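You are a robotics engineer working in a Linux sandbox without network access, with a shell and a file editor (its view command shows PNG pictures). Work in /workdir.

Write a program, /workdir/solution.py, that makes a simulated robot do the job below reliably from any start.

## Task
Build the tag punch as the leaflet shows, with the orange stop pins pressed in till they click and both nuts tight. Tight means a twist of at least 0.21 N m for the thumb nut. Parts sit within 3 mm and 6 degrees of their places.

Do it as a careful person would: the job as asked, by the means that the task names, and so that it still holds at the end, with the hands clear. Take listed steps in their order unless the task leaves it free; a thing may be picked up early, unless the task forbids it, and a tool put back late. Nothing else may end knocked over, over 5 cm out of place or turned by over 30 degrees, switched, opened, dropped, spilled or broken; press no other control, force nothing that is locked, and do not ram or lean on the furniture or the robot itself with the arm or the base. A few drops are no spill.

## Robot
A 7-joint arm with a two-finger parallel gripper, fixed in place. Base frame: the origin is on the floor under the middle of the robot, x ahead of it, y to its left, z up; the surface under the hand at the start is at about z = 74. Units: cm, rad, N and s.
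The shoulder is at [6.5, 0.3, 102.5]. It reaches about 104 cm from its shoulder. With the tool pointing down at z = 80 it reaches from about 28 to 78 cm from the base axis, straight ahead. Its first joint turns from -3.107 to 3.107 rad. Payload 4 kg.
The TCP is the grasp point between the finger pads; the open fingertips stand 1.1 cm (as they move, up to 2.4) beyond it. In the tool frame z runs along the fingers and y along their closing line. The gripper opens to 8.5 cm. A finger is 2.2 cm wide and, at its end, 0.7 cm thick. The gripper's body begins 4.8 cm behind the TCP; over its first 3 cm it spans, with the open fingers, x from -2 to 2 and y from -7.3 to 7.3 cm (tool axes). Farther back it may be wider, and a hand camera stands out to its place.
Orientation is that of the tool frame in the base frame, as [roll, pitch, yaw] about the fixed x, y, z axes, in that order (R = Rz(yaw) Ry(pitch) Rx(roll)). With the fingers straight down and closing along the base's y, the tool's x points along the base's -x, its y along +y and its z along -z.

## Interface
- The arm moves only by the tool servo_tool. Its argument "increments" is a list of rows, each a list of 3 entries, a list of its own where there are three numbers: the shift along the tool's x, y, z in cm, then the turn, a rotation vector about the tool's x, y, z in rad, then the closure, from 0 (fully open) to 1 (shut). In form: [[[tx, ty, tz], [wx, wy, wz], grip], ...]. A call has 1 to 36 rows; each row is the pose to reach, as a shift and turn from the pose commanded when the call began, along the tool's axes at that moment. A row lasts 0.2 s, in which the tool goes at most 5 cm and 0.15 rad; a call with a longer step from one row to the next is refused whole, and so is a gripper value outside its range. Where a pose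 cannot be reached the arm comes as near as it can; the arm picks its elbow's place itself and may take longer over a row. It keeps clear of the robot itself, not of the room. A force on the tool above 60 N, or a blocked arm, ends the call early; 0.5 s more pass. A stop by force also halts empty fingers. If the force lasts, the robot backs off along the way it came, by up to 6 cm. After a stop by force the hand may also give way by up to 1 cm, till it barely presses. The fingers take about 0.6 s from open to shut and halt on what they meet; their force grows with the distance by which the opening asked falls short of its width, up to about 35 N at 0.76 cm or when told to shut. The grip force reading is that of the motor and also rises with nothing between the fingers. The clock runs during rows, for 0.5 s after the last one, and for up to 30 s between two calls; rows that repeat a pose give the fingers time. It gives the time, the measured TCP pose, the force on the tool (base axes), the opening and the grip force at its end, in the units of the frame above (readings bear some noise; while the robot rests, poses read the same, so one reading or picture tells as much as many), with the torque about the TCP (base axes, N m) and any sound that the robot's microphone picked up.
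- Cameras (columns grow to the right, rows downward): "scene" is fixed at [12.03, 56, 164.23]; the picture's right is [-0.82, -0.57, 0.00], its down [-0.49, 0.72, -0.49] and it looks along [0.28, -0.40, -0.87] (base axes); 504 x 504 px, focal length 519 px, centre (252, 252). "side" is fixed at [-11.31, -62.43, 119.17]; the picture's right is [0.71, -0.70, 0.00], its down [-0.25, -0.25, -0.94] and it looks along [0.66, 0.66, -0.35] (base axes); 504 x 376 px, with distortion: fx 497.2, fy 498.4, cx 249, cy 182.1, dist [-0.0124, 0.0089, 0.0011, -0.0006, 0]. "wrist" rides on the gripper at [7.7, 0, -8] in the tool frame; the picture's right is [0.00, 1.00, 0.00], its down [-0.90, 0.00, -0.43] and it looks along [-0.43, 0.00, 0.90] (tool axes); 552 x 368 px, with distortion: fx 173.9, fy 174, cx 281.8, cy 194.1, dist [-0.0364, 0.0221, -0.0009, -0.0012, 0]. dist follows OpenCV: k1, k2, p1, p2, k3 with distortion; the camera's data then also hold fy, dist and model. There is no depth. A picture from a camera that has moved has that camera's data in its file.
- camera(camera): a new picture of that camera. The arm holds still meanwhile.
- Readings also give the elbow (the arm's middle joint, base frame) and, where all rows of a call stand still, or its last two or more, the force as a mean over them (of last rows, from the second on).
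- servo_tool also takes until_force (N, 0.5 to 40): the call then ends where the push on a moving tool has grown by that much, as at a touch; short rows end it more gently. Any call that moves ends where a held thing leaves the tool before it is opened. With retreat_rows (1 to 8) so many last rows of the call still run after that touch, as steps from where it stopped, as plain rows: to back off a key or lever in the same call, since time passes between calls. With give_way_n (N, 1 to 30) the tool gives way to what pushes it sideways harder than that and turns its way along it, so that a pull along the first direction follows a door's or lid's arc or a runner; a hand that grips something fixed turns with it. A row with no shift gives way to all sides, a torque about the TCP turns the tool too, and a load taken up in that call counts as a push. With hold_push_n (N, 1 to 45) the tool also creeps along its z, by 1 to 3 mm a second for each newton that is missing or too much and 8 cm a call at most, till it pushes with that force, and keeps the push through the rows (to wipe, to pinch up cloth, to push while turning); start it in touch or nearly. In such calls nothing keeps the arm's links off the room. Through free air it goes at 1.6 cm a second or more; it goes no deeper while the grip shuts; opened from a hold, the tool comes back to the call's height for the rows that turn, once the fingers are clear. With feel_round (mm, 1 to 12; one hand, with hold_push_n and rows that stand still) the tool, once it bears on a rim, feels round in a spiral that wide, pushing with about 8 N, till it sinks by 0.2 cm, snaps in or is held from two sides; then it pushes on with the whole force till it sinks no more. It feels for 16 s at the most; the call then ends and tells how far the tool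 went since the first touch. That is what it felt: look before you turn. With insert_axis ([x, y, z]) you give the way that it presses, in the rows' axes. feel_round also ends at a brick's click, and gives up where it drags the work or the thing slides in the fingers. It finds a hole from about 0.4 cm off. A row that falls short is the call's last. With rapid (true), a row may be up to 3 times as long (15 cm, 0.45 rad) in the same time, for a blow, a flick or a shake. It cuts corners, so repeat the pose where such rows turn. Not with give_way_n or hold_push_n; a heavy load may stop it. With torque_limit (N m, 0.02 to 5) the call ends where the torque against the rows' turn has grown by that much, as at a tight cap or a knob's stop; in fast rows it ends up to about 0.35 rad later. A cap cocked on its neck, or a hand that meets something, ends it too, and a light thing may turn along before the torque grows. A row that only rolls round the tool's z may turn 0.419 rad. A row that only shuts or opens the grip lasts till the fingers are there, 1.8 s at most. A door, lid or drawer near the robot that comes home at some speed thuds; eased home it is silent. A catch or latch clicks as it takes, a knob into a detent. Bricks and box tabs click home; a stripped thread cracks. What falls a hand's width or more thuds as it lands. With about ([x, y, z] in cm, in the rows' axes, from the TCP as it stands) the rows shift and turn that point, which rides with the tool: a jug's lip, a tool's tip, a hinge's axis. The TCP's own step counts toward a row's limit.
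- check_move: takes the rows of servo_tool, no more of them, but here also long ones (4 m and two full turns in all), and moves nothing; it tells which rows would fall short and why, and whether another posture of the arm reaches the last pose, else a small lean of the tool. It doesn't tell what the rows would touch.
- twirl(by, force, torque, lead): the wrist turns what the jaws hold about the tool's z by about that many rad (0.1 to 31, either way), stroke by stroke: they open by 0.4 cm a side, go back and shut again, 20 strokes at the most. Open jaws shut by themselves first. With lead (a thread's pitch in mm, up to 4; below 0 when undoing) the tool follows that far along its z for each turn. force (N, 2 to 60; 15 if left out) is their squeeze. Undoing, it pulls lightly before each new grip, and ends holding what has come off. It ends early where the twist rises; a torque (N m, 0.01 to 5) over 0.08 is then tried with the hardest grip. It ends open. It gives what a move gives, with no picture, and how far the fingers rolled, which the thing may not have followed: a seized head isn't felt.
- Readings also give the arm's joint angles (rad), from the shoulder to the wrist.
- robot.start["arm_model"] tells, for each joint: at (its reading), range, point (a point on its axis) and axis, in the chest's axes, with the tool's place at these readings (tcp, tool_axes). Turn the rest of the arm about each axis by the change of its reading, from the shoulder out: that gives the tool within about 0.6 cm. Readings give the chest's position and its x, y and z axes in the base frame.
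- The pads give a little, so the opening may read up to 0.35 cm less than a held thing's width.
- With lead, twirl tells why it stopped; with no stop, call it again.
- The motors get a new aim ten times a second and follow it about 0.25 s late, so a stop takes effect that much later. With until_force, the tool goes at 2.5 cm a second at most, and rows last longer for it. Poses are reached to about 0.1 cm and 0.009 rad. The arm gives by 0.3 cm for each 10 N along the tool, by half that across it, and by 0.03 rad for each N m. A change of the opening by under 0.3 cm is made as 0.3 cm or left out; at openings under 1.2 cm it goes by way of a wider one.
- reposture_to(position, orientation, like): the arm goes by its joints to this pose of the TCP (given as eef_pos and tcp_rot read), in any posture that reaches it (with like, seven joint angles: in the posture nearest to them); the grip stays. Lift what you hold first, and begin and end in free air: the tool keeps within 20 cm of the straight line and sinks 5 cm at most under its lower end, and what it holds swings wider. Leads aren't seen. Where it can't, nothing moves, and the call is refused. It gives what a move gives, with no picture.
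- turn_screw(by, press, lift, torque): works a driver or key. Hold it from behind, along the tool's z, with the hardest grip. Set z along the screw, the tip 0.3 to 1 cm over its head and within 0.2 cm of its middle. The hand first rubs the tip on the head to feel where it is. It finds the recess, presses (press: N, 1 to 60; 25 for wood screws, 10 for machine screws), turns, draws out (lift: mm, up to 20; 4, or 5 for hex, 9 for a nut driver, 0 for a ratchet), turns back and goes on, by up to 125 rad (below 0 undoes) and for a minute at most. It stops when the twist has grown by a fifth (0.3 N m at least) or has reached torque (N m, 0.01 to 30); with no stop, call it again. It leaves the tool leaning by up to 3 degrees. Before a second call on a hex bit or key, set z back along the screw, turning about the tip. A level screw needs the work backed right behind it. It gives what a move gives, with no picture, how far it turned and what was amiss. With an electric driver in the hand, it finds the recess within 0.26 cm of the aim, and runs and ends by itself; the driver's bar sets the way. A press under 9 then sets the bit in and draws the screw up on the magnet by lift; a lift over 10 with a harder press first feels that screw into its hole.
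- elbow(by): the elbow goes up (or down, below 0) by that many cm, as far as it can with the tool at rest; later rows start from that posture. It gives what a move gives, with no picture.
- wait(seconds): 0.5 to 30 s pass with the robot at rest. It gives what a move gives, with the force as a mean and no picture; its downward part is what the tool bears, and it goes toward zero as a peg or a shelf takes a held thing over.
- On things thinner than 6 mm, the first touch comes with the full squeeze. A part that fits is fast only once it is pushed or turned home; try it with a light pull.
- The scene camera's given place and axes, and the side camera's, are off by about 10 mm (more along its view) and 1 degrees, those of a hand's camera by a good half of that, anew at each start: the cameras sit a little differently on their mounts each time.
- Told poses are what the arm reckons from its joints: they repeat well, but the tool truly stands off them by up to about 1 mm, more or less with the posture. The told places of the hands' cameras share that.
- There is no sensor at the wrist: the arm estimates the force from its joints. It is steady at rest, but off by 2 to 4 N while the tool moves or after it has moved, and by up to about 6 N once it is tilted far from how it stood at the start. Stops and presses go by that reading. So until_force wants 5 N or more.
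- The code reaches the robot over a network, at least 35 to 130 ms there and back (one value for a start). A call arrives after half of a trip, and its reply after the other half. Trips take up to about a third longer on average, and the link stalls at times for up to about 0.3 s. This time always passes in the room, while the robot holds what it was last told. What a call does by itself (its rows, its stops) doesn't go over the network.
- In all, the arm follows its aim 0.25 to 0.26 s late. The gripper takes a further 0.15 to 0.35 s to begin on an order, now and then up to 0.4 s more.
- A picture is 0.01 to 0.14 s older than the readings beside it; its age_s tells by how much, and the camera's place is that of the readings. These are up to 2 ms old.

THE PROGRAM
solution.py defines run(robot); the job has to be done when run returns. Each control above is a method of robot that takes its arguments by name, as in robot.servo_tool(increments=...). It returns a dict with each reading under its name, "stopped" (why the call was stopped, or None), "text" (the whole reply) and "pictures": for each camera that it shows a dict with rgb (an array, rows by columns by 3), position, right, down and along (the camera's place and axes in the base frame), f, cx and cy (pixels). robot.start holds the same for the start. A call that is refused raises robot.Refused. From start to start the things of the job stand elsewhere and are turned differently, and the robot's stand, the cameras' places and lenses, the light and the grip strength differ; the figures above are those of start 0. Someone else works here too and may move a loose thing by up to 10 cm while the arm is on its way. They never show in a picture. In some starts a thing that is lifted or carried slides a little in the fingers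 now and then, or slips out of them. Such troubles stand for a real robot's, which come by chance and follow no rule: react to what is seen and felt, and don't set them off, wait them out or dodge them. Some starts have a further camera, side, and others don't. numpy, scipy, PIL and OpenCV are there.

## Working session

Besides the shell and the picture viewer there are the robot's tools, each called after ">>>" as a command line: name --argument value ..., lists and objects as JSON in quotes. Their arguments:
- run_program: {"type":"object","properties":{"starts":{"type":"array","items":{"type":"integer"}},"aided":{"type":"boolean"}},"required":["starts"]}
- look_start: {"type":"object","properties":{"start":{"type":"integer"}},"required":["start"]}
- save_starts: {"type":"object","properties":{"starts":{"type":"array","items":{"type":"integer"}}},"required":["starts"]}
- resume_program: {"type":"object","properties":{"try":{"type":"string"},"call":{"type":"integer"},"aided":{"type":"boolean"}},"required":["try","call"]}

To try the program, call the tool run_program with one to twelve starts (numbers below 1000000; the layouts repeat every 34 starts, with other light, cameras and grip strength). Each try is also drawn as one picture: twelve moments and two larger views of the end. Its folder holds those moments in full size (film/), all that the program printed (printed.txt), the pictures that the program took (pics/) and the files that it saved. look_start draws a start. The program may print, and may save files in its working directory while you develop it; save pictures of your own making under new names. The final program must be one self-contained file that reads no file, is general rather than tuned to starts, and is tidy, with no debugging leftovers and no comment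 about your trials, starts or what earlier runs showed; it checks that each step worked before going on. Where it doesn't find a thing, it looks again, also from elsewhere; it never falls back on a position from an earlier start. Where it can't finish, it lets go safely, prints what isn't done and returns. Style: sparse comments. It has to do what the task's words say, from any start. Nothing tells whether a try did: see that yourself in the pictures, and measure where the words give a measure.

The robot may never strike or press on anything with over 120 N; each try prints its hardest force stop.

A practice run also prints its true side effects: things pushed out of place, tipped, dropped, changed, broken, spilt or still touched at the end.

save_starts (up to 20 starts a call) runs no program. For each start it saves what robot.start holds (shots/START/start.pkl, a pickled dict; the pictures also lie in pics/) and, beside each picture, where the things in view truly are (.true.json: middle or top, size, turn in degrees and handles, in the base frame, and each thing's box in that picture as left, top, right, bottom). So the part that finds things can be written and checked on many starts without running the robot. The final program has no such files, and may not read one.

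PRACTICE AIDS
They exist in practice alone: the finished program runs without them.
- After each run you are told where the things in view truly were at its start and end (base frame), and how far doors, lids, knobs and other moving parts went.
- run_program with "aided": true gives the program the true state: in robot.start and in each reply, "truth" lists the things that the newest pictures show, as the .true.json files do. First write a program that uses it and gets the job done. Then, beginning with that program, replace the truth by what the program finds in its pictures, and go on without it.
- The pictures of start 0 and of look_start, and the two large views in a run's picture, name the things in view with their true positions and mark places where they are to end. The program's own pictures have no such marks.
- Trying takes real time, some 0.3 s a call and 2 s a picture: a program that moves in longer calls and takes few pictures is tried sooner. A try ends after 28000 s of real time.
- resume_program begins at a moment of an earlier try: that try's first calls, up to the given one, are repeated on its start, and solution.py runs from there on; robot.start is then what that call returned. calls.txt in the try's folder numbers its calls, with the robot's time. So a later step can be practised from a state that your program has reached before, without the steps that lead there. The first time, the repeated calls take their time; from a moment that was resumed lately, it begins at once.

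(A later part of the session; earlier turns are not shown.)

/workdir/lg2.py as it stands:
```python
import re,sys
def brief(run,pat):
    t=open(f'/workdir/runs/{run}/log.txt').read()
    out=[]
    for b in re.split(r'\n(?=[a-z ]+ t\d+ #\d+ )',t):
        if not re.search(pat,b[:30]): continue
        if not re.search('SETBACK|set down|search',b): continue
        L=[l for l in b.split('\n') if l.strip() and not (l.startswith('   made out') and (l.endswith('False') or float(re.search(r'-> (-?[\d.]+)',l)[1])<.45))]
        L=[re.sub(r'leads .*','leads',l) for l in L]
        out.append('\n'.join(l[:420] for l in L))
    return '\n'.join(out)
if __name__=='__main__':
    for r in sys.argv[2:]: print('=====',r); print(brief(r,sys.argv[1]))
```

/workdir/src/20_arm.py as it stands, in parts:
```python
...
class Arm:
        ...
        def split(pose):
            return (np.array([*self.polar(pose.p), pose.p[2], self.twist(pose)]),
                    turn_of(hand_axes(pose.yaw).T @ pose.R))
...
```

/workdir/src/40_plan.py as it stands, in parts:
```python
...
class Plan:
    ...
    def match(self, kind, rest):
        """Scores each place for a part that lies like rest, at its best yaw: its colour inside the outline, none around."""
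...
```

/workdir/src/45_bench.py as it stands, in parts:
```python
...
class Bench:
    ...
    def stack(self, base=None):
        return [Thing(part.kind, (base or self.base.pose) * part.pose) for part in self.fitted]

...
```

```bash
cd /workdir && ls runs/*/tape.pkl | tr '\n' ' '; echo; python3 lg2.py 'hole punch' 034_start88 | cut -c1-520; python3 lg2.py 'spacer collar' 034_start85 | cut -c1-500; grep -B3 "stopped short" runs/034_start87/log.txt | cut -c1-600; python3 lg2.py 'stop pin' 034_start90 | cut -c1-700
```

```text
runs/020_start1/tape.pkl runs/020_start3/tape.pkl runs/021_start11/tape.pkl runs/021_start5/tape.pkl runs/021_start9/tape.pkl runs/022_start18/tape.pkl runs/024_start10/tape.pkl runs/024_start22/tape.pkl runs/024_start24/tape.pkl runs/024_start27/tape.pkl runs/024_start28/tape.pkl runs/024_start29/tape.pkl runs/024_start30/tape.pkl runs/024_start31/tape.pkl runs/024_start32/tape.pkl runs/024_start33/tape.pkl runs/024_start8/tape.pkl runs/025_start37/tape.pkl runs/025_start41/tape.pkl runs/025_start56/tape.pkl runs/026_start50/tape.pkl runs/033_start79/tape.pkl runs/033_start82/tape.pkl runs/033_start83/tape.pkl runs/034_start86/tape.pkl runs/034_start91/tape.pkl 
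===== 034_start88
hole punch t514 #374 base [0.82, 0.81, 0.26] [36.678 33.049 74.005] 2.442
leaflet 0.95 [48.6 51.6 74.5] -0.69
base[0.83 [-0.01  0.01] 0.000] mount [-0.293 -0.347  0.106] [-0.004 -0.003  0.005]
leaflet 0.95 [48.6 51.6 74.5] -0.69
   pin block 0.95/0.75 0.30/0.24;   washer stand 0.81/0.47 0.41/0.48;   head plate 0.98/0.72 0.48/0.33;   hole punch 0.47/0.77 0.33/0.44;   washer 0.88/0.89 0.82/0.84 0.34/0.41;   thumb nut 1.00/0.85 1.00/0.76 0.38/0.41;clutter 2978
leads
  search at [42.5 15.4 78.8] #406
   made out 0.88 [42.5 15.3 78.8] -> 0.81 [42.54 15.41 78.91] [-0.15 -0.11  0.98] True
unwind [1.005, 0.672, 0.867, 1.95, -0.688, 0.846, -1.862]
at [43.2 15.9 74.7] lean 0.2/0.0 along 0.0 gap 0.70 twist 0.2 [0.82 [ 0. -0. -0.]] [0.84 [-0. -0.  0.]] [0.84 [-0.   -0.01  0.01]] open 1.28 held [-0.04  0.    0.02]
  spin 5.50 twist 0.7 hold[0.64 [-0.14  0.05  0.  ] [0.004 0.014 0.   ] | 0.79 [-0.69  0.05  0.16] 0.16] base[0.85 [-0.    0.01] -0.000] (0.3 -0.6 -0.5 F7)(0.6 0.3 -0.4 F5)(-0.4 0.2 -0.4 F6)(1.0 -0.6 -0.4 F4)(0.2 0.9 -0.8 F5)(-0.4 -0.6 -0.5 F3)(1.1 0.1 -0.7 F3)(-1.4 0.4 -0.6 F3)(0.8 -1.5 -0.5 F4)(0.5 0.8 -0.3 F4)(-1.5 -1.1 -0.4 F4)(1.4 -0.9 -0.7 F3)
  SETBACK #466 the hole punch did not go in []
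hole punch t724 #510 leads
  search at [17.6 22.1 75.2] #511
  search at [23.2 20.2 79. ] #519
  search at [34.  46.3 75.2] #527
   made out 0.69 [33.6 46.2 74.6] -> 0.70 [33.81 46.3  74.64] [-0.71 -0.69  0.1 ] True
at [36.9 49.3 74.2] lean 0.2/-1.3 along -0.4 gap 0.70 twist -0.3 [0.60 [-0.05 -0.05  0.01]] [0.54 [-0.04 -0.03  0.  ]] [0.46 [-0.03 -0.02  0.  ]] open 1.28 held [-0.08  0.    0.04]
  set down at [47.7 38.6 74.2] tilt 1.5 twist -2.0 down 0.03 F[-3. -2.  4.]
   made out 0.72 [46.1 42.7 74.6] -> 0.53 [46.31 42.82 74.63] [-0.3   0.95  0.1 ] True
at [47.6 38.7 74.2] lean 0.4/1.1 along 0.3 gap 0.70 twist 1.0 [0.49 [-0.   -0.02 -0.  ]] [0.51 [ 0. -0. -0.]] [0.51 [ 0.14  0.08 -0.  ]] open 1.28 held [0.02 0.   0.05]
  set down at [46.3 42.6 74. ] tilt 0.0 twist -1.5 hold[0.85 [-0.07  0.04  0.  ] [-0.003 -0.014  0.   ] | 0.90 [ 0.05  0.03 -0.39] -0.01] down 0.16 F[-2.  0.  6.]
unwind [1.628, 1.358, 0.852, 1.061, 0.204, 1.29, -1.969]
at [46.3 42.6 74. ] lean 0.0/0.0 along 0.0 gap 0.70 twist 0.1 [0.33 [ 0.53 -0.42 -0.  ]] 
  SETBACK #590 the hole punch is not where it was seen []
hole punch t924 #621 leads
  search at [46.3 42.6 78.3] #622
   made out 0.78 [48.3 38.6 74.6] -> 0.59 [48.35 38.96 74.61] [ 0.47 -0.88  0.1 ] True
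at [46.3 42.7 74.2] lean 0.4/1.1 along 0.3 gap 0.70 twist -1.8 [0.53 [-0.03 -0.02  0.  ]] [0.52 [0.02 0.01 0.  ]] [0.50 [-0.1  -0.06 -0.  ]] open 1.28 held [0.04 0.   0.06]
  set down at [36.7 49.  74. ] tilt 0.0 twist 1.5 hold[0.90 [ 0.05 -0.01  0.  ] [-0.01 -0.01  0.  ] | 0.93 [ 0.07 -0.01 -0.07] -0.01] down -0.13 F[-2. -0.  5.]
unwind [0.133, 1.513, -1.143, 1.044, 0.129, 1.272, 1.799]
at [36.7 49.  74. ] lean 0.0/0.0 along 0.0 gap 0.70 twist -0.1 [0.21 [ 0.39 -0.48  0.  ]] 
  SETBACK #659 the hole punch is not where it was seen []
hole punch t1047 #690 leads
  search at [36.7 49.  78.3] #691
   made out 0.75 [40.4 46.6 74.6] -> 0.57 [40.38 46.65 74.62] [ 0.84 -0.54  0.1 ] True
at [36.8 49.  74.2] lean 1.0/-0.5 along 0.4 gap 0.70 twist 1.6 [0.60 [-0.02  0.01 -0.  ]] [0.58 [-0.    0.02 -0.  ]] [0.55 [ 0.02  0.03 -0.  ]] open 1.28 held [-0.03  0.    0.05]
  set down at [49.5 39.4 74. ] tilt 0.0 twist 1.1 hold[0.64 [-0.22  0.03  0.  ] [ 0.004  0.027 -0.   ] | 0.77 [-0.05  0.03  0.13] 0.01] down -0.11 F[-4. -1.  5.]
unwind [0.716, 1.244, -0.803, 0.775, 1.031, 1.74, 0.571]
{#724 out of reach, approached as far as the arm can: row 13 (row 13: joint 6 at its end (1 is at the shoulder); short by 1.6 cm and 0.0 rad)} at [49.5 39.4 74. ] lean 0.0/0.0 along 0.0 gap 0.70 twist 0.1 [0.96 [ 0.   0.3 -0. ]] [0.97 [-0.01 -0.   -0.  ]] [0.88 [-0.01 -0.01 -0.  ]] open 1.28 held [-0.02  0.    0.1 ]
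  spin 5.50 twist 0.7 hold[0.89 [-0.14 -0.04 -0.  ] [-0.005  0.003 -0.   ] | 0.87 [-0.08 -0.04  0.1 ] 0.01] base[0.87 [ 0.01 -0.03] -0.001] (0.5 -0.1 -0.2 F6)(0.5 0.3 -0.0 F6)(-0.9 0.2 -2.9 F-0)->4.86 F[-1. -1.  2.] (-0.7 -0.4 -1.7 F4)->4.18 F[-1. -3.  3.] seen[1.00 0.82 [-0.01 -0.02 -0.02]] 
===== 034_start85
spacer collar t309 #210 at [75.5 48.5 74. ] lean 0.5/0.5 along 0.5 gap 0.70 twist -0.1 [1.00 [ 0.01  0.03 -0.  ]] [0.93 [0.03 0.   0.  ]] [0.86 [ 0.    0.04 -0.  ]] open 2.36 held [ 0.06  0.   -0.01]
  spin 1.31 twist -0.5 hold[0.83 [ 0.04 -0.04 -0.  ] [-0.002 -0.005  0.   ] | 0.88 [-0.    0.03 -0.17] 0.02] base[0.87 [0.03 0.01] -0.001] (0.0 0.1 -2.3 F-2)->10.15 F[-1. -1. -2.] (-0.3 0.2 -2.5 F-2)->5.10 F[-0. -1. -1.] seen[0.95 0.96 [0.03 0.01 0.27]] 
  SETBACK #234 the spacer collar is not seen in its seat []
  spin 4.71 twist 1.2 hold[0.81 [-0.06 -0.02  0.  ] [ 0.002  0.022 -0.   ] | 0.78 [-0.06 -0.02  0.02] 0.03] base[0.82 [-0.06 -0.01] 0.002] (-0.1 0.1 -3.0 F0)->10.18 F[-0. -1. -2.] (-0.2 -0.2 -3.0 F-1)->4.76 F[ 0. -0. -1.] seen[0.78 0.98 [ 0.04 -0.02  0.05]] 
punch plate t437 #299 at [-0.8 61.7 75.1] lean 0.0/0.0 along 0.0 gap 0.70 twist -0.6 [0.93 [-0.   -0.03  0.  ]] [0.89 [-0.02 -0.    0.01]] [0.84 [ 0.01 -0.01  0.02]] open 4.0 held [ 0.03  0.   -0.01]
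  spin 3.14 twist -0.3 hold[0.85 [-0.03 -0.04  0.  ] [-0.01  -0.004 -0.002] | 0.81 [ 0.02 -0.04  0.05] -0.01] base[0.86 [ 0.06 -0.02] -0.000] {#312 stopped in row 3: the held thing left the tool; the commanded pose is now the measured one} 
  SETBACK #312 the arm stopped short of its aim ['stopped in row 3: the held thing left the tool; the commanded pose is now the measured one']
===== 034_start90
stop pin t187 #121 at [66.  31.5 77.6] lean 0.0/0.0 along 0.0 gap 0.70 twist 0.0 [0.90 [-0.03  0.09 -0.  ]] [0.83 [ 0.01 -0.   -0.  ]] [0.70 [-0.    0.01 -0.  ]] open 1.41 held [-0.03  0.   -0.05]
  spin 1.57 twist 1.1 {#133 heard: thud stopped in row 11: the held thing left the tool; the commanded pose is now the measured one} 
  SETBACK #134 the stop pin slipped out of the fingers ['mean force: [-1.7, 1.87, 1.93]']
stop pin t255 #165 leads
  search at [69.  34.9 79.3] #166
shank 0.00 0.00   made out 0.91 [68.9 34.8 79.7] -> 0.86 [69.11 34.87 79.29] [-0.  0.  1.] True
shank 1.00 0.00   made out 0.27 [68.  42.8 75.2] -> 0.12 [68.18 42.8  74.69] [-0.76  0.64 -0.  ] True
shank 0.00 0.29   made out 0.26 [70.7 39.3 76.2] -> 0.12 [70.94 39.19 76.33] [ 0.    0.46 -0.89] False
shank 0.00 0.00   made out 0.50 [69.1 35.  76.7] -> 0.00 [69.1  34.99 76.7 ] [ 0.  0. -1.] False
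shank 0.00 0.00   made out 0.31 [68.2 34.7 79.2] -> 0.14 [68.31 34.59 79.25] [-0.12 -0.6  -0.79] True
shank 0.83 0.00   made out 0.29 [70.9 39.  74.7] -> 0.11 [71.01 39.09 74.69] [ 0.45 -0.89  0.  ] True
  search at [52.2 40.1 91.2] #174
shank 0.66 0.00   made out 0.90 [52.8 40.2 74.7] -> 0.56 [52.97 40.19 74.69] [ 0.82 -0.58 -0.  ] True
shank 0.00 0.00   made out 0.44 [44.2 48.  86.2] -> 0.13 [44.13 47.8  86.26] [-0.96 -0.27 -0.12] False
shank 0.00 0.00   made out 0.26 [44.2 44.8 88.2] -> 0.27 [43.69 44.53 87.92] [ 0.36  0.34 -0.87] False
unwind [0.321, 1.107, -0.93, 1.082, 0.838, 1.304, 1.471]
at [69.1 34.9 77.6] lean 0.1/0.1 along 0.2 gap 0.70 twist 0.0 [0.98 [-0.07 -0.05  0.  ]] [0.79 [0.01 0.01 0.  ]] [0.60 [ 0.01  0.01 -0.  ]] open 1.41 held [-0.01  0.    0.04]
  spin 1.31 twist 0.8 hold[0.91 [0.04 0.02 0.  ] [-0.001  0.007 -0.   ] | 0.91 [ 0.01  0.02 -0.05] 0.00] base[0.92 [ 0.05 -0.07] 0.001] base[0.97 [ 0.01 -0.01] -0.000] <-0.00 -0.06 -0.20 F[ 1. -2.  0.]><0.01 -0.04 -0.34 F[ 1. -4.  4.]><0.01 -0.04 -0.39 F[ 0. -6.  8.]>{#205 heard: snap} <-0.00 -0.01 -0.79 F[ 0. -4.  5.]>(0.0 -0.0 -7.9 F10)seen[0.92 1.00 [-0.01  0.01 -0.37]] 
stop pin t344 #209 at [51.6 41.2 74.7] lean 0.5/1.1 along 0.2 gap 0.35 twist -1.3 [0.59 [-0.02 -0.    0.  ]] [0.58 [-0.02 -0.02  0.  ]] [0.54 [0.01 0.02 0.  ]] open 1.41 held [0.01 0.   0.03]
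  set down at [51.3 14.9 74. ] tilt 0.0 twist 1.9 hold[0.86 [-0.07  0.02 -0.  ] [-0.006 -0.003  0.   ] | 0.93 [-0.08  0.02 -0.23] 0.07] down -0.03 F[-5.  0.  8.]
unwind [-0.45, 1.466, -0.876, 0.993, 0.026, 1.571, 2.135]
at [51.3 14.9 74. ] lean 0.0/0.0 along 0.0 gap 0.70 twist 0.1 [0.94 [-0.07  0.02 -0.  ]] [0.90 [-0.05 -0.   -0.  ]] [0.76 [-0.02 -0.   -0.  ]] open 1.41 held [-0.04  0.   -0.02]
  spin 1.57 twist 1.2 hold[0.77 [0.07 0.01 0.  ] [-0.006  0.004 -0.   ] | 0.76 [ 0.01  0.01 -0.08] -0.00] base[0.91 [-0.03  0.02] -0.001] base[0.90 [-0.06  0.  ] 0.002] <0.01 0.00 -0.01 F[-0. -2.  4.]><0.00 0.00 -0.01 F[ 0. -3.  8.]><0.01 0.00 -0.01 F[-0. -4. 11.]><0.02 0.01 -0.03 F[-1. -4. 15.]><0.02 0.01 -0.03 F[-2. -5. 19.]><0.02 0.01 -0.03 F[-2. -6. 23.]><-0.04 0.06 -0.27 F[-1. -4. 23.]><-0.02 0.07 -0.37 F[-1. -5
  SETBACK #264 the stop pin is not seen in its seat []
stop pin t474 #294 leads
  search at [36.5 49.1 82. ] #295
shank 0.82 0.00   made out 0.91 [37.5 47.5 77.2] -> 0.88 [37.52 47.72 76.93] [ 0.56 -0.83  0.02] True
shank 0.00 0.42   made out 0.49 [30.3 44.7 79.2] -> 0.42 [29.97 44.57 78.35] [ 0. -0. -1.] True
shank 0.00 0.86   made out 0.43 [38.9 46.2 83.7] -> 0.11 [38.75 46.19 83.66] [ 0.73 -0.68  0.05] False
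at [36.6 49.1 76.9] lean 0.2/1.4 along 0.4 gap 0.70 twist -2.0 [0.89 [-0.    0.    0.02]] [0.90 [-0.01 -0.   -0.  ]] [0.83 [0.   0.01 0.06]] open 1.34 held [-0.02  0.   -0.06]
  set down at [40.5 32.9 74.7] tilt 1.6 twist 0.0 down 0.09 F[-2. -1.  9.]
shank 0.90 0.00   made out 0.88 [41.8 34.1 74.7] -> 0.64 [41.86 34.01 74.69] [0.7  0.71 0.  ] True
shank 0.19 0.00   made out 0.48 [33.7 42.  85.2] -> 0.08 [33.32 42.05 85.4 ] [0.16 0.96 0.22] False
shank 0.00 0.38   made out 0.38 [36.5 42.  86.7] -> 0.14 [36.59 41.9  86.88] [-0.51  0.79 -0.33] False
unwind [0.246, 0.904, -0.887, 1.559, 0.768, 1.056, 1.927]
at [40.7 32.8 74.7] lean 0.5/1.1 along 0.2 gap 0.70 twist 0.0 [0.64 [ 0.    0.01 -0.  ]] [0.65 [-0.01  0.01 -0.  ]] [0.56 [-0.01  0.   -0.  ]] open 1.41 held [0.   0.   0.06]
  set down at [51.3 14.9 74. ] tilt 0.0 twist 1.9 hold[0.86 [-0.15  0.02 -0.  ] [-0.004 -0.005  0.   ] | 1.00 [-0.08  0.02 -0.37] 0.06] down -0.04 F[-5.  0.  9.]
at [51.3 14.9 74. ] lean 0.0/0.0 along 0.0 gap 0.70 twist 0.1 [0.90 [-0.18 -0.05 -0.  ]] [0.89 [-0.03  0.   -0.  ]] [0.81 [ 0.02  0.03 -0.  ]] open 1.34 held [ 0.05  0.   -0.03]
  spin 1.57 twist 1.2 hold[0.94 [0.05 0.   0.  ] [-0.008  0.002 -0.   ] | 0.91 [ 0.03  0.01 -0.04] -0.00] base[0.95 [ 0.03 -0.02] 0.000] base[0.91 [-0.04 -0.04] 0.002] <0.01 0.07 -0.00 F[-1. -1.  3.]><0.01 0.06 -0.00 F[-1. -1.  7.]><0.01 0.05 -0.00 F[-1. -1.  9.]><0.01 0.05 -0.01 F[-2. -3. 14.]><0.02 0.04 -0.02 F[-2. -3. 17.]>{#379 heard: snap} <0.12 -0.04 -0.96 F[2. 2. 3.]>(-0.7 -1.2 -9.6 F13)seen[0.95 1.00 [ 0.04  
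```

```bash
cd /workdir && python3 lg2.py 'hole punch|rubber spring' 034_start50 | cut -c1-520 | head -50; cat sn.py
```

```text
===== 034_start50
rubber spring t378 #248 at [38.8  9.6 74. ] lean 0.0/0.0 along 0.0 gap 0.70 twist -0.0 [0.94 [ 0.16 -0.    0.  ]] [0.79 [ 0.05 -0.   -0.  ]] [0.76 [ 0.05  0.01 -0.01]] open 2.52 held [0.09 0.   0.03]
  spin 4.45 twist 1.2 hold[0.65 [-0.05  0.11 -0.  ] [ 0.024  0.019 -0.   ] | 0.64 [-0.11  0.04 -0.05] 0.03] base[0.70 [ 0.03 -0.05] -0.002] (-0.8 -0.8 -3.3 F-2)->10.28 F[ 1. -2. -0.] (0.6 0.2 -2.5 F2)->4.83 F[-1.  2.  2.] seen[0.81 0.97 [-0.02 -0.01 -0.27]] 
  SETBACK #274 the rubber spring is not seen in its seat []
hole punch t556 #354 at [36.  -2.7 74. ] lean 0.0/0.0 along 0.0 gap 0.70 twist 0.1 [0.98 [ 0.18 -0.12  0.  ]] [0.88 [-0.01  0.02 -0.  ]] [0.82 [ 0.01  0.   -0.  ]] open 1.27 held [-0.01  0.   -0.01]
  spin 3.93 twist 0.7 hold[0.62 [ 0.24 -0.03  0.  ] [ 0.002 -0.038  0.   ] | 0.68 [ 0.19 -0.03 -0.12] -0.05] base[0.77 [-0.09 -0.02] -0.004] (0.9 0.3 -0.1 F4)(0.7 0.8 -0.2 F4)(0.3 -0.0 -0.0 F4)(1.7 0.3 -0.3 F6)(-0.5 -0.0 -0.2 F6)(0.6 -1.5 -0.1 F5)(0.5 0.7 -0.1 F5)(-0.5 -0.6 -0.2 F2)(1.6 -0.5 -0.1 F4)(-0.5 1.1 -0.2 F6)(0.3 -1.6 -0.3 F3)(1.6 0.6 -0.3 F3)
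  SETBACK #404 the hole punch did not go in []
hole punch t762 #495 base [0.61, 0.61] [50.566 -1.242 73.999] 2.981
leaflet 0.62 [68.5 -0.3 74.4] -1.48
base[0.58 [-0.06  0.04] -0.003] mount [-0.365 -0.323  0.358] [0.003 0.006 0.008]
leaflet 0.62 [68.4 -0.2 74.4] -1.48
   pin block;   washer stand 0.76/0.34 0.44/0.29;   head plate 0.87/0.50 0.19/0.28;   hole punch 0.32/0.79 0.32/0.68;   washer 0.71/0.80 0.64/0.84 0.27/0.38;   thumb nut 0.88/0.74 0.56/0.49 0.39/0.39;clutter 62
leads
  search at [ 47.4 -13.5  79. ] #527
  search at [57.4 -4.5 75.2] #535
  search at [45.7 -2.1 75.8] #543
  search at [52.3 -4.3 79. ] #551
  search at [ 40.3 -13.3  79. ] #559
  search at [ 35.1 -13.   79. ] #567
  search at [ 40.1 -40.   75.8] #575
  search at [ 38.6 -31.   75.8] #583
  SETBACK #591 a hole punch is nowhere to be seen []
hole punch t986 #623 leads
  search at [50.6 -1.9 75.1] #624
  search at [56.8 -1.3 74.6] #632
  search at [ 24.4 -19.   76.8] #640
  search at [ 39.6 -40.3  75.2] #648
  search at [ 68.3 -42.3  75.2] #656
  search at [ 33.8 -51.8  74.6] #664
  search at [ 90.8 -27.3  79. ] #672
  search at [ 92.3 -32.3  76.8] #680
  SETBACK #688 a hole punch is nowhere to be seen []
hole punch t1163 #721 leads
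  search at [50.6 -1.9 75.1] #722
  search at [55.7 -1.7 79. ] #730
  search at [60.7 -3.7 75.8] #738
  search at [44.  -1.9 79. ] #746
  search at [ 31.5 -24.8  74.6] #754
  search at [ 38.6 -31.3  75.8] #762
  search at [ 50.8 -32.8  75.8] #770
  search at [ 39.6 -37.3  75.8] #778
  SETBACK #786 a hole punch is nowhere to be seen []
hole punch t1327 #817 leads
  search at [50.6 -1.9 75.1] #818
  search at [57.6 -5.  74.6] #826
  search at [52.8 -6.5 75.8] #834
  search at [46.2 -2.4 75.8] #842
  search at [ 40.3 -13.3  79. ] #850
  search at [ 31.5 -24.6  74.6] #858
  search at [ 35.1 -13.   79. ] #866
import sys,pickle,mont
s=pickle.load(open(f'/workdir/runs/{sys.argv[1]}/snaps.pkl','rb'))
a,b=(int(sys.argv[2]),int(sys.argv[3])) if len(sys.argv)>3 else (0,999)
sc=float(sys.argv[4]) if len(sys.argv)>4 else 1
mont.mont(s[a:b],'/workdir/v/o.png',int(10/sc),sc)
```

```bash
cd /workdir && cat > t71.py <<'E'
# peck statistics per kind
import re,glob,collections,sys
C=collections.defaultdict(collections.Counter); S=collections.Counter()
for f in sorted(glob.glob('runs/02[4-9]_*/log.txt')+glob.glob('runs/0[3-9][0-9]_*/log.txt')):
    kind=None
    for l in open(f):
        m=re.match(r'([a-z ]+) t\d+ #',l)
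        if m and m[1]!='recover': kind=m[1]
        if l.startswith('  spin'):
            first=l.split('->')[0]; p=re.findall(r'\((\S+) (\S+) (\S+) F',first)
            if p:
                C[kind][len(p) if len(p)<12 else 'X']+=1
                if kind=='hole punch' and len(p)>2: print(f[5:-8],len(p),p[-1][:2],re.search(r'hold\[.*?\] base',l)[0])
        m=re.match(r'  SETBACK #\d+ (.*?) \[',l)
        if m and not re.search(r'02[6-9]|03[012]',f): S[m[1]]+=1
for k,c in C.items(): print(k,sorted(c.items(),key=lambda e:str(e[0]).rjust(2)))
for k,n in S.most_common(): print(n,k)
E
python3 t71.py
```

```text
024_start21 3 ('-0.5', '-0.3') hold[0.82 [-0.09  0.04  0.  ] [0.009 0.026 0.   ] | 0.82 [-0.12  0.04 -0.05] 0.03] base
025_start36 4 ('0.4', '-0.7') hold[0.76 [-0.08  0.02  0.  ] [ 0.009  0.012 -0.   ] | 0.76 [-0.07  0.02  0.03] 0.02] base
025_start36 3 ('-0.4', '-0.3') hold[0.62 [-0.08  0.02  0.  ] [0.009 0.006 0.   ] | 0.67 [-0.52  0.05 -0.8 ] 0.13] base
025_start55 3 ('-0.7', '0.4') hold[0.66 [-0.1  0.1  0. ] [ 0.015  0.024 -0.   ] | 0.63 [-0.12  0.09  0.  ] 0.03] base
025_start67 3 ('-0.2', '0.2') hold[0.87 [-0.   -0.01 -0.  ] [-0.008  0.001  0.   ] | 0.87 [-0.02 -0.01 -0.04] 0.00] base
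026_start39 3 ('-0.4', '0.1') hold[0.82 [-0.05 -0.03  0.  ] [-0.008  0.012 -0.   ] | 0.82 [-0.04 -0.03  0.01] 0.01] base
026_start43 3 ('-0.5', '0.4') hold[0.75 [ 0.2  -0.02 -0.  ] [-0.005 -0.002  0.   ] | 0.82 [ 0.05 -0.02 -0.28] -0.01] base
026_start57 3 ('-0.3', '-0.2') hold[0.82 [-0.09  0.06  0.  ] [ 0.026  0.004 -0.   ] | 0.93 [-0.09  0.08 -0.01] 0.02] base
031_start65 3 ('-1.1', '0.2') hold[0.95 [-0.03  0.04  0.  ] [ 0.002 -0.002 -0.   ] | 0.93 [-0.01  0.04  0.04] 0.00] base
031_start65 3 ('-0.8', '-0.3') hold[0.77 [-0.07  0.    0.  ] [-0.008  0.001  0.   ] | 0.75 [-0.04  0.    0.07] 0.01] base
031_start69 3 ('-0.9', '-0.5') hold[0.88 [-0.08 -0.01  0.  ] [-0.011  0.011 -0.   ] | 0.86 [-0.06 -0.01  0.03] 0.02] base
031_start73 3 ('-0.7', '0.2') hold[0.78 [-0.07 -0.06  0.  ] [-0.008  0.011 -0.   ] | 0.78 [-0.08 -0.06  0.  ] 0.02] base
031_start73 3 ('-0.8', '0.0') hold[0.77 [-0.04 -0.    0.  ] [-0.001  0.011  0.   ] | 0.82 [-0.05 -0.   -0.03] 0.01] base
031_start73 3 ('-0.6', '-0.0') hold[0.76 [-0.1  -0.03  0.  ] [-0.009  0.022  0.   ] | 0.77 [-0.11 -0.03 -0.  ] 0.02] base
032_start76 3 ('-0.5', '-0.2') hold[0.84 [-0.03 -0.03 -0.  ] [-0.     0.002 -0.   ] | 0.82 [-0.02 -0.03  0.01] 0.00] base
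033_start79 3 ('-0.7', '-0.5') hold[0.85 [-0.03 -0.01  0.  ] [-0.015  0.004 -0.   ] | 0.87 [-0.04 -0.01 -0.01] 0.00] base
033_start82 3 ('-0.7', '-0.2') hold[0.77 [-0.07  0.06  0.  ] [ 0.014  0.003 -0.   ] | 0.77 [-0.04  0.06  0.05] 0.01] base
034_start50 12 ('1.6', '0.6') hold[0.62 [ 0.24 -0.03  0.  ] [ 0.002 -0.038  0.   ] | 0.68 [ 0.19 -0.03 -0.12] -0.05] base
034_start86 3 ('-0.7', '-0.5') hold[0.86 [-0.07 -0.02  0.  ] [-0.011 -0.003  0.   ] | 0.89 [-0.02 -0.01  0.08] 0.00] base
034_start87 3 ('-1.2', '0.4') hold[0.84 [-0.07  0.01 -0.  ] [ 0.004 -0.001 -0.   ] | 0.87 [-0.03  0.01  0.07] 0.00] base
034_start87 3 ('-0.8', '-0.2') hold[0.76 [-0.06 -0.04  0.  ] [-0.     0.005 -0.   ] | 0.75 [-0.04 -0.04  0.04] 0.01] base
034_start88 3 ('-0.9', '-0.4') hold[0.91 [-0.08 -0.03  0.  ] [-0.008  0.008 -0.   ] | 0.91 [-0.07 -0.04  0.02] 0.01] base
034_start88 12 ('1.4', '-0.9') hold[0.64 [-0.14  0.05  0.  ] [0.004 0.014 0.   ] | 0.79 [-0.69  0.05  0.16] 0.16] base
034_start88 3 ('-0.9', '0.2') hold[0.89 [-0.14 -0.04 -0.  ] [-0.005  0.003 -0.   ] | 0.87 [-0.08 -0.04  0.1 ] 0.01] base
034_start90 3 ('-0.8', '-0.9') hold[0.96 [-0.01 -0.08  0.  ] [-0.022 -0.002 -0.   ] | 0.93 [ 0.   -0.08  0.03] -0.00] base
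034_start90 6 ('-1.3', '-0.5') hold[0.84 [ 0.03 -0.05  0.  ] [-0.022 -0.001  0.   ] | 0.82 [ 0.02 -0.05 -0.02] -0.01] base
034_start90 6 ('-0.5', '-1.1') hold[0.96 [-0.06  0.05  0.  ] [ 0.004  0.008 -0.   ] | 0.96 [-0.06  0.05  0.  ] 0.01] base
None [(1, 47), (2, 5), (5, 2)]
die button [(1, 135), (2, 12), (3, 17), (5, 6), (6, 2)]
stop pin [(1, 110), (2, 1), ('X', 1)]
die plate [(1, 53)]
spacer collar [(1, 105)]
stripper plate [(1, 50)]
rubber spring [(1, 98)]
punch plate [(1, 47)]
hole punch [(1, 99), (2, 14), (3, 22), (4, 1), (6, 2), ('X', 2)]
head plate [(1, 43)]
washer [(1, 71), (2, 2), (3, 9), (4, 1)]
thumb nut [(1, 72), (2, 3), (3, 4), (4, 1)]
10 a stop pin is nowhere to be seen
10 a hole punch is nowhere to be seen
6 the washer is not seen in its seat
6 the fingers did not get the washer
5 the fingers met something on the way to the head plate
5 the die button is not where it was seen
5 the die button slipped out of the fingers
5 the thumb nut slipped out of the fingers
4 the hole punch is not where it was seen
3 the thumb nut is not seen in its seat
2 a die button is nowhere to be seen
2 the arm stopped short of its aim
2 no hole punch lies where the fingers can take it
2 no washer lies where the fingers can take it
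2 the hole punch did not go in
1 the base is not to be seen
1 the stop pin is not in its seat
1 the die plate slipped out of the fingers
1 the thumb nut is not where it was seen
1 the washer slipped out of the fingers
1 the head plate slipped out of the fingers
1 the rubber spring slipped out of the fingers
1 the fingers did not get the hole punch
1 the stripper plate slipped out of the fingers
1 the hole punch slipped out of the fingers
1 the rubber spring is not seen in its seat
1 the spacer collar is not seen in its seat
1 the punch plate slipped out of the fingers
1 the stop pin slipped out of the fingers
1 the stop pin is not seen in its seat
```

```bash
cd /workdir && cat > t72.py <<'E'
# where the hole really was, against the measured hold
import re,glob,collections,sys,numpy as np
from scipy.optimize import minimize
np.set_printoptions(precision=2,suppress=True)
D=collections.defaultdict(list)
for f in sorted(glob.glob('runs/02[4-9]_*/log.txt')+glob.glob('runs/0[3-9][0-9]_*/log.txt')):
    if len(sys.argv)>1 and f[5:8]<sys.argv[1]: continue
    kind=None; lean=0
    for l in open(f):
        m=re.match(r'([a-z ]+) t\d+ #',l)
        if m and m[1]!='recover': kind=m[1]
        m=re.search(r'lean (\S+)/(\S+) along',l)
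        if m: lean=abs(float(m[1]))
        if l.startswith('  spin') and 'SLID' not in l:
            first=l.split('->')[0]; p=re.findall(r'\((\S+) (\S+) (\S+) F',first); h=re.search(r'hold\[(\S+) \[(.*?)\] \[(.*?)\]',l)
            if p and h and len(p)<12 and lean<.05: D[kind].append((np.array(p,float)[:,:2],10*np.array(h[2].split(),float)[:2],float(h[1])))
g=np.stack(np.meshgrid(*[np.arange(-2.5,2.51,.1)]*2),-1).reshape(-1,2)
for kind,R in (('die button',.55),('hole punch',.85),('washer',1.2),('thumb nut',1.2)):
    d=D[kind]; M=np.array([m for _,m,_ in d]); L=[]
    for p,m,s in d:
        ok=1/(1+np.exp((np.linalg.norm(g[:,None]-p,axis=2)-R)/.1)); ok=.01+.98*ok
        L.append(ok[:,-1]*np.prod(1-ok[:,:-1],1))
    L=np.array(L)
    def nll(x):
        mu=x[:2]+M*x[2:4]; s=np.exp(x[4:6]); w=np.exp(-.5*(((g[None]-mu[:,None])/s)**2).sum(2)); w/=w.sum(1,keepdims=True)
        return -np.log((w*L).sum(1)).sum()+.5*(x[2:4]**2).sum()
    r=minimize(nll,[0,0,0,0,-1,-1]); x=r.x; e=np.sqrt(np.diag(r.hess_inv))
    print(kind,len(d),'measured mean',M.mean(0),'sd',M.std(0),'| offset',x[:2],'+-',e[:2],'slope',x[2:4],'+-',e[2:4],'sd',np.exp(x[4:6]),'mean need',x[:2]+M.mean(0)*x[2:4])
E
python3 t72.py
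```

```text
die button 165 measured mean [-0.27  0.01] sd [0.39 0.32] | offset [-0.05 -0.87] +- [0.04 0.2 ] slope [ 0.18 -3.28] +- [0.09 0.81] sd [0.36 0.  ] mean need [-0.1 -0.9]
hole punch 127 measured mean [-0.44 -0.03] sd [0.31 0.49] | offset [-0.37 -0.05] +- [0.07 0.06] slope [0.12 0.12] +- [0.12 0.12] sd [0.16 0.16] mean need [-0.42 -0.05]
washer 54 measured mean [-0.21  0.01] sd [0.35 0.32] | offset [-26.65  -3.44] +- [0.12 0.06] slope [ 29.35 528.31] +- [0.28 0.93] sd [0. 0.] mean need [-32.84   4.39]
thumb nut 63 measured mean [-0.17 -0.  ] sd [0.55 0.31] | offset [-68.34  -8.18] +- [0.13 0.03] slope [66.8  36.04] +- [0.24 0.1 ] sd [0. 0.] mean need [-79.47  -8.3 ]/workdir/t72.py:25: RuntimeWarning: invalid value encountered in divide
  mu=x[:2]+M*x[2:4]; s=np.exp(x[4:6]); w=np.exp(-.5*(((g[None]-mu[:,None])/s)**2).sum(2)); w/=w.sum(1,keepdims=True)
/workdir/t72.py:25: RuntimeWarning: divide by zero encountered in divide
  mu=x[:2]+M*x[2:4]; s=np.exp(x[4:6]); w=np.exp(-.5*(((g[None]-mu[:,None])/s)**2).sum(2)); w/=w.sum(1,keepdims=True)
/workdir/t72.py:25: RuntimeWarning: overflow encountered in square
  mu=x[:2]+M*x[2:4]; s=np.exp(x[4:6]); w=np.exp(-.5*(((g[None]-mu[:,None])/s)**2).sum(2)); w/=w.sum(1,keepdims=True)
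/workdir/t72.py:25: RuntimeWarning: invalid value encountered in divide
  mu=x[:2]+M*x[2:4]; s=np.exp(x[4:6]); w=np.exp(-.5*(((g[None]-mu[:,None])/s)**2).sum(2)); w/=w.sum(1,keepdims=True)
/workdir/t72.py:25: RuntimeWarning: invalid value encountered in divide
  mu=x[:2]+M*x[2:4]; s=np.exp(x[4:6]); w=np.exp(-.5*(((g[None]-mu[:,None])/s)**2).sum(2)); w/=w.sum(1,keepdims=True)
/workdir/t72.py:25: RuntimeWarning: divide by zero encountered in divide
  mu=x[:2]+M*x[2:4]; s=np.exp(x[4:6]); w=np.exp(-.5*(((g[None]-mu[:,None])/s)**2).sum(2)); w/=w.sum(1,keepdims=True)
/workdir/t72.py:25: RuntimeWarning: overflow encountered in square
  mu=x[:2]+M*x[2:4]; s=np.exp(x[4:6]); w=np.exp(-.5*(((g[None]-mu[:,None])/s)**2).sum(2)); w/=w.sum(1,keepdims=True)
/workdir/t72.py:25: RuntimeWarning: invalid value encountered in divide
  mu=x[:2]+M*x[2:4]; s=np.exp(x[4:6]); w=np.exp(-.5*(((g[None]-mu[:,None])/s)**2).sum(2)); w/=w.sum(1,keepdims=True)
/workdir/t72.py:25: RuntimeWarning: overflow encountered in square
  mu=x[:2]+M*x[2:4]; s=np.exp(x[4:6]); w=np.exp(-.5*(((g[None]-mu[:,None])/s)**2).sum(2)); w/=w.sum(1,keepdims=True)
/workdir/t72.py:25: RuntimeWarning: divide by zero encountered in divide
  mu=x[:2]+M*x[2:4]; s=np.exp(x[4:6]); w=np.exp(-.5*(((g[None]-mu[:,None])/s)**2).sum(2)); w/=w.sum(1,keepdims=True)
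/workdir/t72.py:25: RuntimeWarning: divide by zero encountered in divide
  mu=x[:2]+M*x[2:4]; s=np.exp(x[4:6]); w=np.exp(-.5*(((g[None]-mu[:,None])/s)**2).sum(2)); w/=w.sum(1,keepdims=True)
/workdir/t72.py:25: RuntimeWarning: invalid value encountered in divide
  mu=x[:2]+M*x[2:4]; s=np.exp(x[4:6]); w=np.exp(-.5*(((g[None]-mu[:,None])/s)**2).sum(2)); w/=w.sum(1,keepdims=True)
/workdir/t72.py:25: RuntimeWarning: overflow encountered in square
  mu=x[:2]+M*x[2:4]; s=np.exp(x[4:6]); w=np.exp(-.5*(((g[None]-mu[:,None])/s)**2).sum(2)); w/=w.sum(1,keepdims=True)
/workdir/t72.py:25: RuntimeWarning: invalid value encountered in divide
  mu=x[:2]+M*x[2:4]; s=np.exp(x[4:6]); w=np.exp(-.5*(((g[None]-mu[:,None])/s)**2).sum(2)); w/=w.sum(1,keepdims=True)
/workdir/t72.py:25: RuntimeWarning: overflow encountered in square
  mu=x[:2]+M*x[2:4]; s=np.exp(x[4:6]); w=np.exp(-.5*(((g[None]-mu[:,None])/s)**2).sum(2)); w/=w.sum(1,keepdims=True)
/workdir/t72.py:25: RuntimeWarning: divide by zero encountered in divide
  mu=x[:2]+M*x[2:4]; s=np.exp(x[4:6]); w=np.exp(-.5*(((g[None]-mu[:,None])/s)**2).sum(2)); w/=w.sum(1,keepdims=True)
/workdir/t72.py:25: RuntimeWarning: invalid value encountered in divide
  mu=x[:2]+M*x[2:4]; s=np.exp(x[4:6]); w=np.exp(-.5*(((g[None]-mu[:,None])/s)**2).sum(2)); w/=w.sum(1,keepdims=True)
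/workdir/t72.py:25: RuntimeWarning: overflow encountered in square
  mu=x[:2]+M*x[2:4]; s=np.exp(x[4:6]); w=np.exp(-.5*(((g[None]-mu[:,None])/s)**2).sum(2)); w/=w.sum(1,keepdims=True)
/workdir/t72.py:25: RuntimeWarning: divide by zero encountered in divide
  mu=x[:2]+M*x[2:4]; s=np.exp(x[4:6]); w=np.exp(-.5*(((g[None]-mu[:,None])/s)**2).sum(2)); w/=w.sum(1,keepdims=True)
/workdir/t72.py:25: RuntimeWarning: divide by zero encountered in divide
  mu=x[:2]+M*x[2:4]; s=np.exp(x[4:6]); w=np.exp(-.5*(((g[None]-mu[:,None])/s)**2).sum(2)); w/=w.sum(1,keepdims=True)
/workdir/t72.py:25: RuntimeWarning: overflow encountered in square
  mu=x[:2]+M*x[2:4]; s=np.exp(x[4:6]); w=np.exp(-.5*(((g[None]-mu[:,None])/s)**2).sum(2)); w/=w.sum(1,keepdims=True)
/workdir/t72.py:25: RuntimeWarning: invalid value encountered in divide
  mu=x[:2]+M*x[2:4]; s=np.exp(x[4:6]); w=np.exp(-.5*(((g[None]-mu[:,None])/s)**2).sum(2)); w/=w.sum(1,keepdims=True)
```

```bash
cd /workdir && cat > t73.py <<'E'
import re,glob,numpy as np
rows=[]
for f in sorted(glob.glob('runs/02[4-9]_*/log.txt')+glob.glob('runs/0[3-9][0-9]_*/log.txt')):
    for l in open(f):
        if l.startswith('  spin') and '<' in l:
            first=l.split('>(')[0]+'>'
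            p=[(float(z),float(F.split()[-1])) for z,F in re.findall(r'<\S+ \S+ (\S+) F\[(.*?)\]>',first)]
            pre=len(re.findall(r'<\S+ \S+ (\S+) F',first.split('snap')[0]))
            q=p[:pre]; z8=next((z for z,F in q if F>=8),q[-1][0] if q else None)
            rows.append((z8 if z8 is not None else -9,f[5:-8],'snap' in first,' '.join('%.2f/%.0f'%e for e in p),l.count('>('),'snap' in l))
for r in sorted(rows,reverse=True)[:28]: print(*r)
print(len(rows),np.percentile([r[0] for r in rows],[5,25,50,75,95]))
E
python3 t73.py | cut -c1-200
```

```text
0.01 031_start72 False 0.01/3 0.01/8 0.01/11 -0.00/16 -0.00/19 -0.00/23 -0.10/25 2 True
-0.0 034_start90 True -0.00/3 -0.00/7 -0.00/9 -0.01/14 -0.02/17 -0.96/3 1 True
-0.01 034_start90 False -0.01/4 -0.01/8 -0.01/11 -0.03/15 -0.03/19 -0.03/23 -0.27/23 -0.37/24 1 False
-0.01 032_start75 False -0.01/3 -0.01/7 -0.01/10 -0.02/15 -0.02/18 -0.02/22 -0.10/22 -0.10/26 12 False
-0.02 026_start34 True -0.01/3 -0.02/10 -0.02/14 -0.03/20 -0.65/11 -0.65/18 -1.07/13 1 True
-0.17 025_start44 True -0.02/3 -0.05/6 -0.16/6 -0.17/8 -0.20/11 -0.27/13 -0.31/16 -0.75/14 1 True
-0.18 034_start86 True -0.15/4 -0.18/8 -0.22/11 -0.35/13 -0.39/16 -0.41/19 -0.49/22 -0.90/21 1 True
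-0.21 033_start82 True -0.14/2 -0.17/5 -0.21/8 -0.31/10 -0.34/14 -0.39/17 -0.42/19 -0.48/22 -0.88/21 1 True
-0.21 031_start63 True -0.18/4 -0.21/8 -0.32/10 -0.36/13 -0.41/17 -0.49/20 -0.90/17 1 True
-0.21 031_start61 False -0.10/3 -0.17/5 -0.21/8 -0.33/12 -0.38/15 -0.40/18 -0.46/20 -0.49/23 -0.55/25 1 True
-0.21 026_start53 True -0.17/4 -0.21/8 -0.34/10 -0.42/14 -0.47/19 -0.85/16 1 True
-0.21 024_start33 False -0.13/3 -0.15/5 -0.21/8 -0.29/11 -0.31/13 -0.35/15 -0.40/18 -0.48/20 -0.51/23 -0.57/24 1 True
-0.21 024_start24 False -0.12/1 -0.18/6 -0.21/9 -0.33/11 -0.36/15 -0.38/17 -0.42/20 -0.47/24 -0.55/26 1 True
-0.23 031_start70 True -0.18/3 -0.23/8 -0.34/11 -0.41/14 -0.46/18 -0.90/14 1 True
-0.23 025_start67 False -0.18/3 -0.21/5 -0.23/8 -0.33/10 -0.42/13 -0.50/17 -0.52/18 -0.62/21 -0.72/23 1 True
-0.24 033_start78 True -0.11/2 -0.16/6 -0.24/8 -0.29/12 -0.38/14 -0.41/16 -0.44/19 -0.83/17 1 True
-0.24 026_start43 False -0.19/4 -0.24/8 -0.36/11 -0.41/14 -0.48/18 -0.53/22 -0.60/25 1 True
-0.24 025_start56 True -0.16/3 -0.21/7 -0.24/9 -0.34/12 -0.39/16 -0.43/18 -0.48/21 -0.54/24 -0.89/21 1 True
-0.24 025_start41 True -0.08/2 -0.16/6 -0.24/8 -0.29/10 -0.32/13 -0.40/16 -0.44/18 -0.81/16 1 True
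-0.24 024_start32 True -0.12/3 -0.16/6 -0.24/8 -0.26/11 -0.33/14 -0.38/17 -0.44/20 -0.85/17 1 True
-0.25 033_start79 False -0.12/4 -0.15/7 -0.25/10 -0.28/13 -0.31/18 -0.36/21 -0.43/24 1 True
-0.26 026_start47 True -0.09/2 -0.15/5 -0.26/8 -0.28/10 -0.35/13 -0.39/16 -0.45/18 -0.91/16 1 True
-0.26 025_start51 True -0.10/2 -0.15/7 -0.26/8 -0.31/10 -0.37/13 -0.42/15 -0.84/12 1 True
-0.26 025_start36 True -0.17/4 -0.26/8 -0.31/12 -0.39/16 -0.46/18 -0.87/16 1 True
-0.27 034_start89 True -0.10/2 -0.13/4 -0.16/7 -0.27/8 -0.29/10 -0.31/14 -0.38/15 -0.41/17 -0.86/14 1 True
-0.27 034_start85 True -0.10/2 -0.13/5 -0.24/6 -0.27/9 -0.32/11 -0.36/15 -0.78/12 1 True
-0.27 025_start55 True -0.06/2 -0.17/5 -0.19/7 -0.27/8 -0.30/11 -0.35/13 -0.37/16 -0.46/18 -0.51/19 -1.01/17 1 True
-0.27 025_start51 False -0.12/3 -0.17/6 -0.27/8 -0.32/11 -0.41/13 -0.46/14 -0.49/16 1 True
124 [-0.4485 -0.38   -0.34   -0.29   -0.1845]
```

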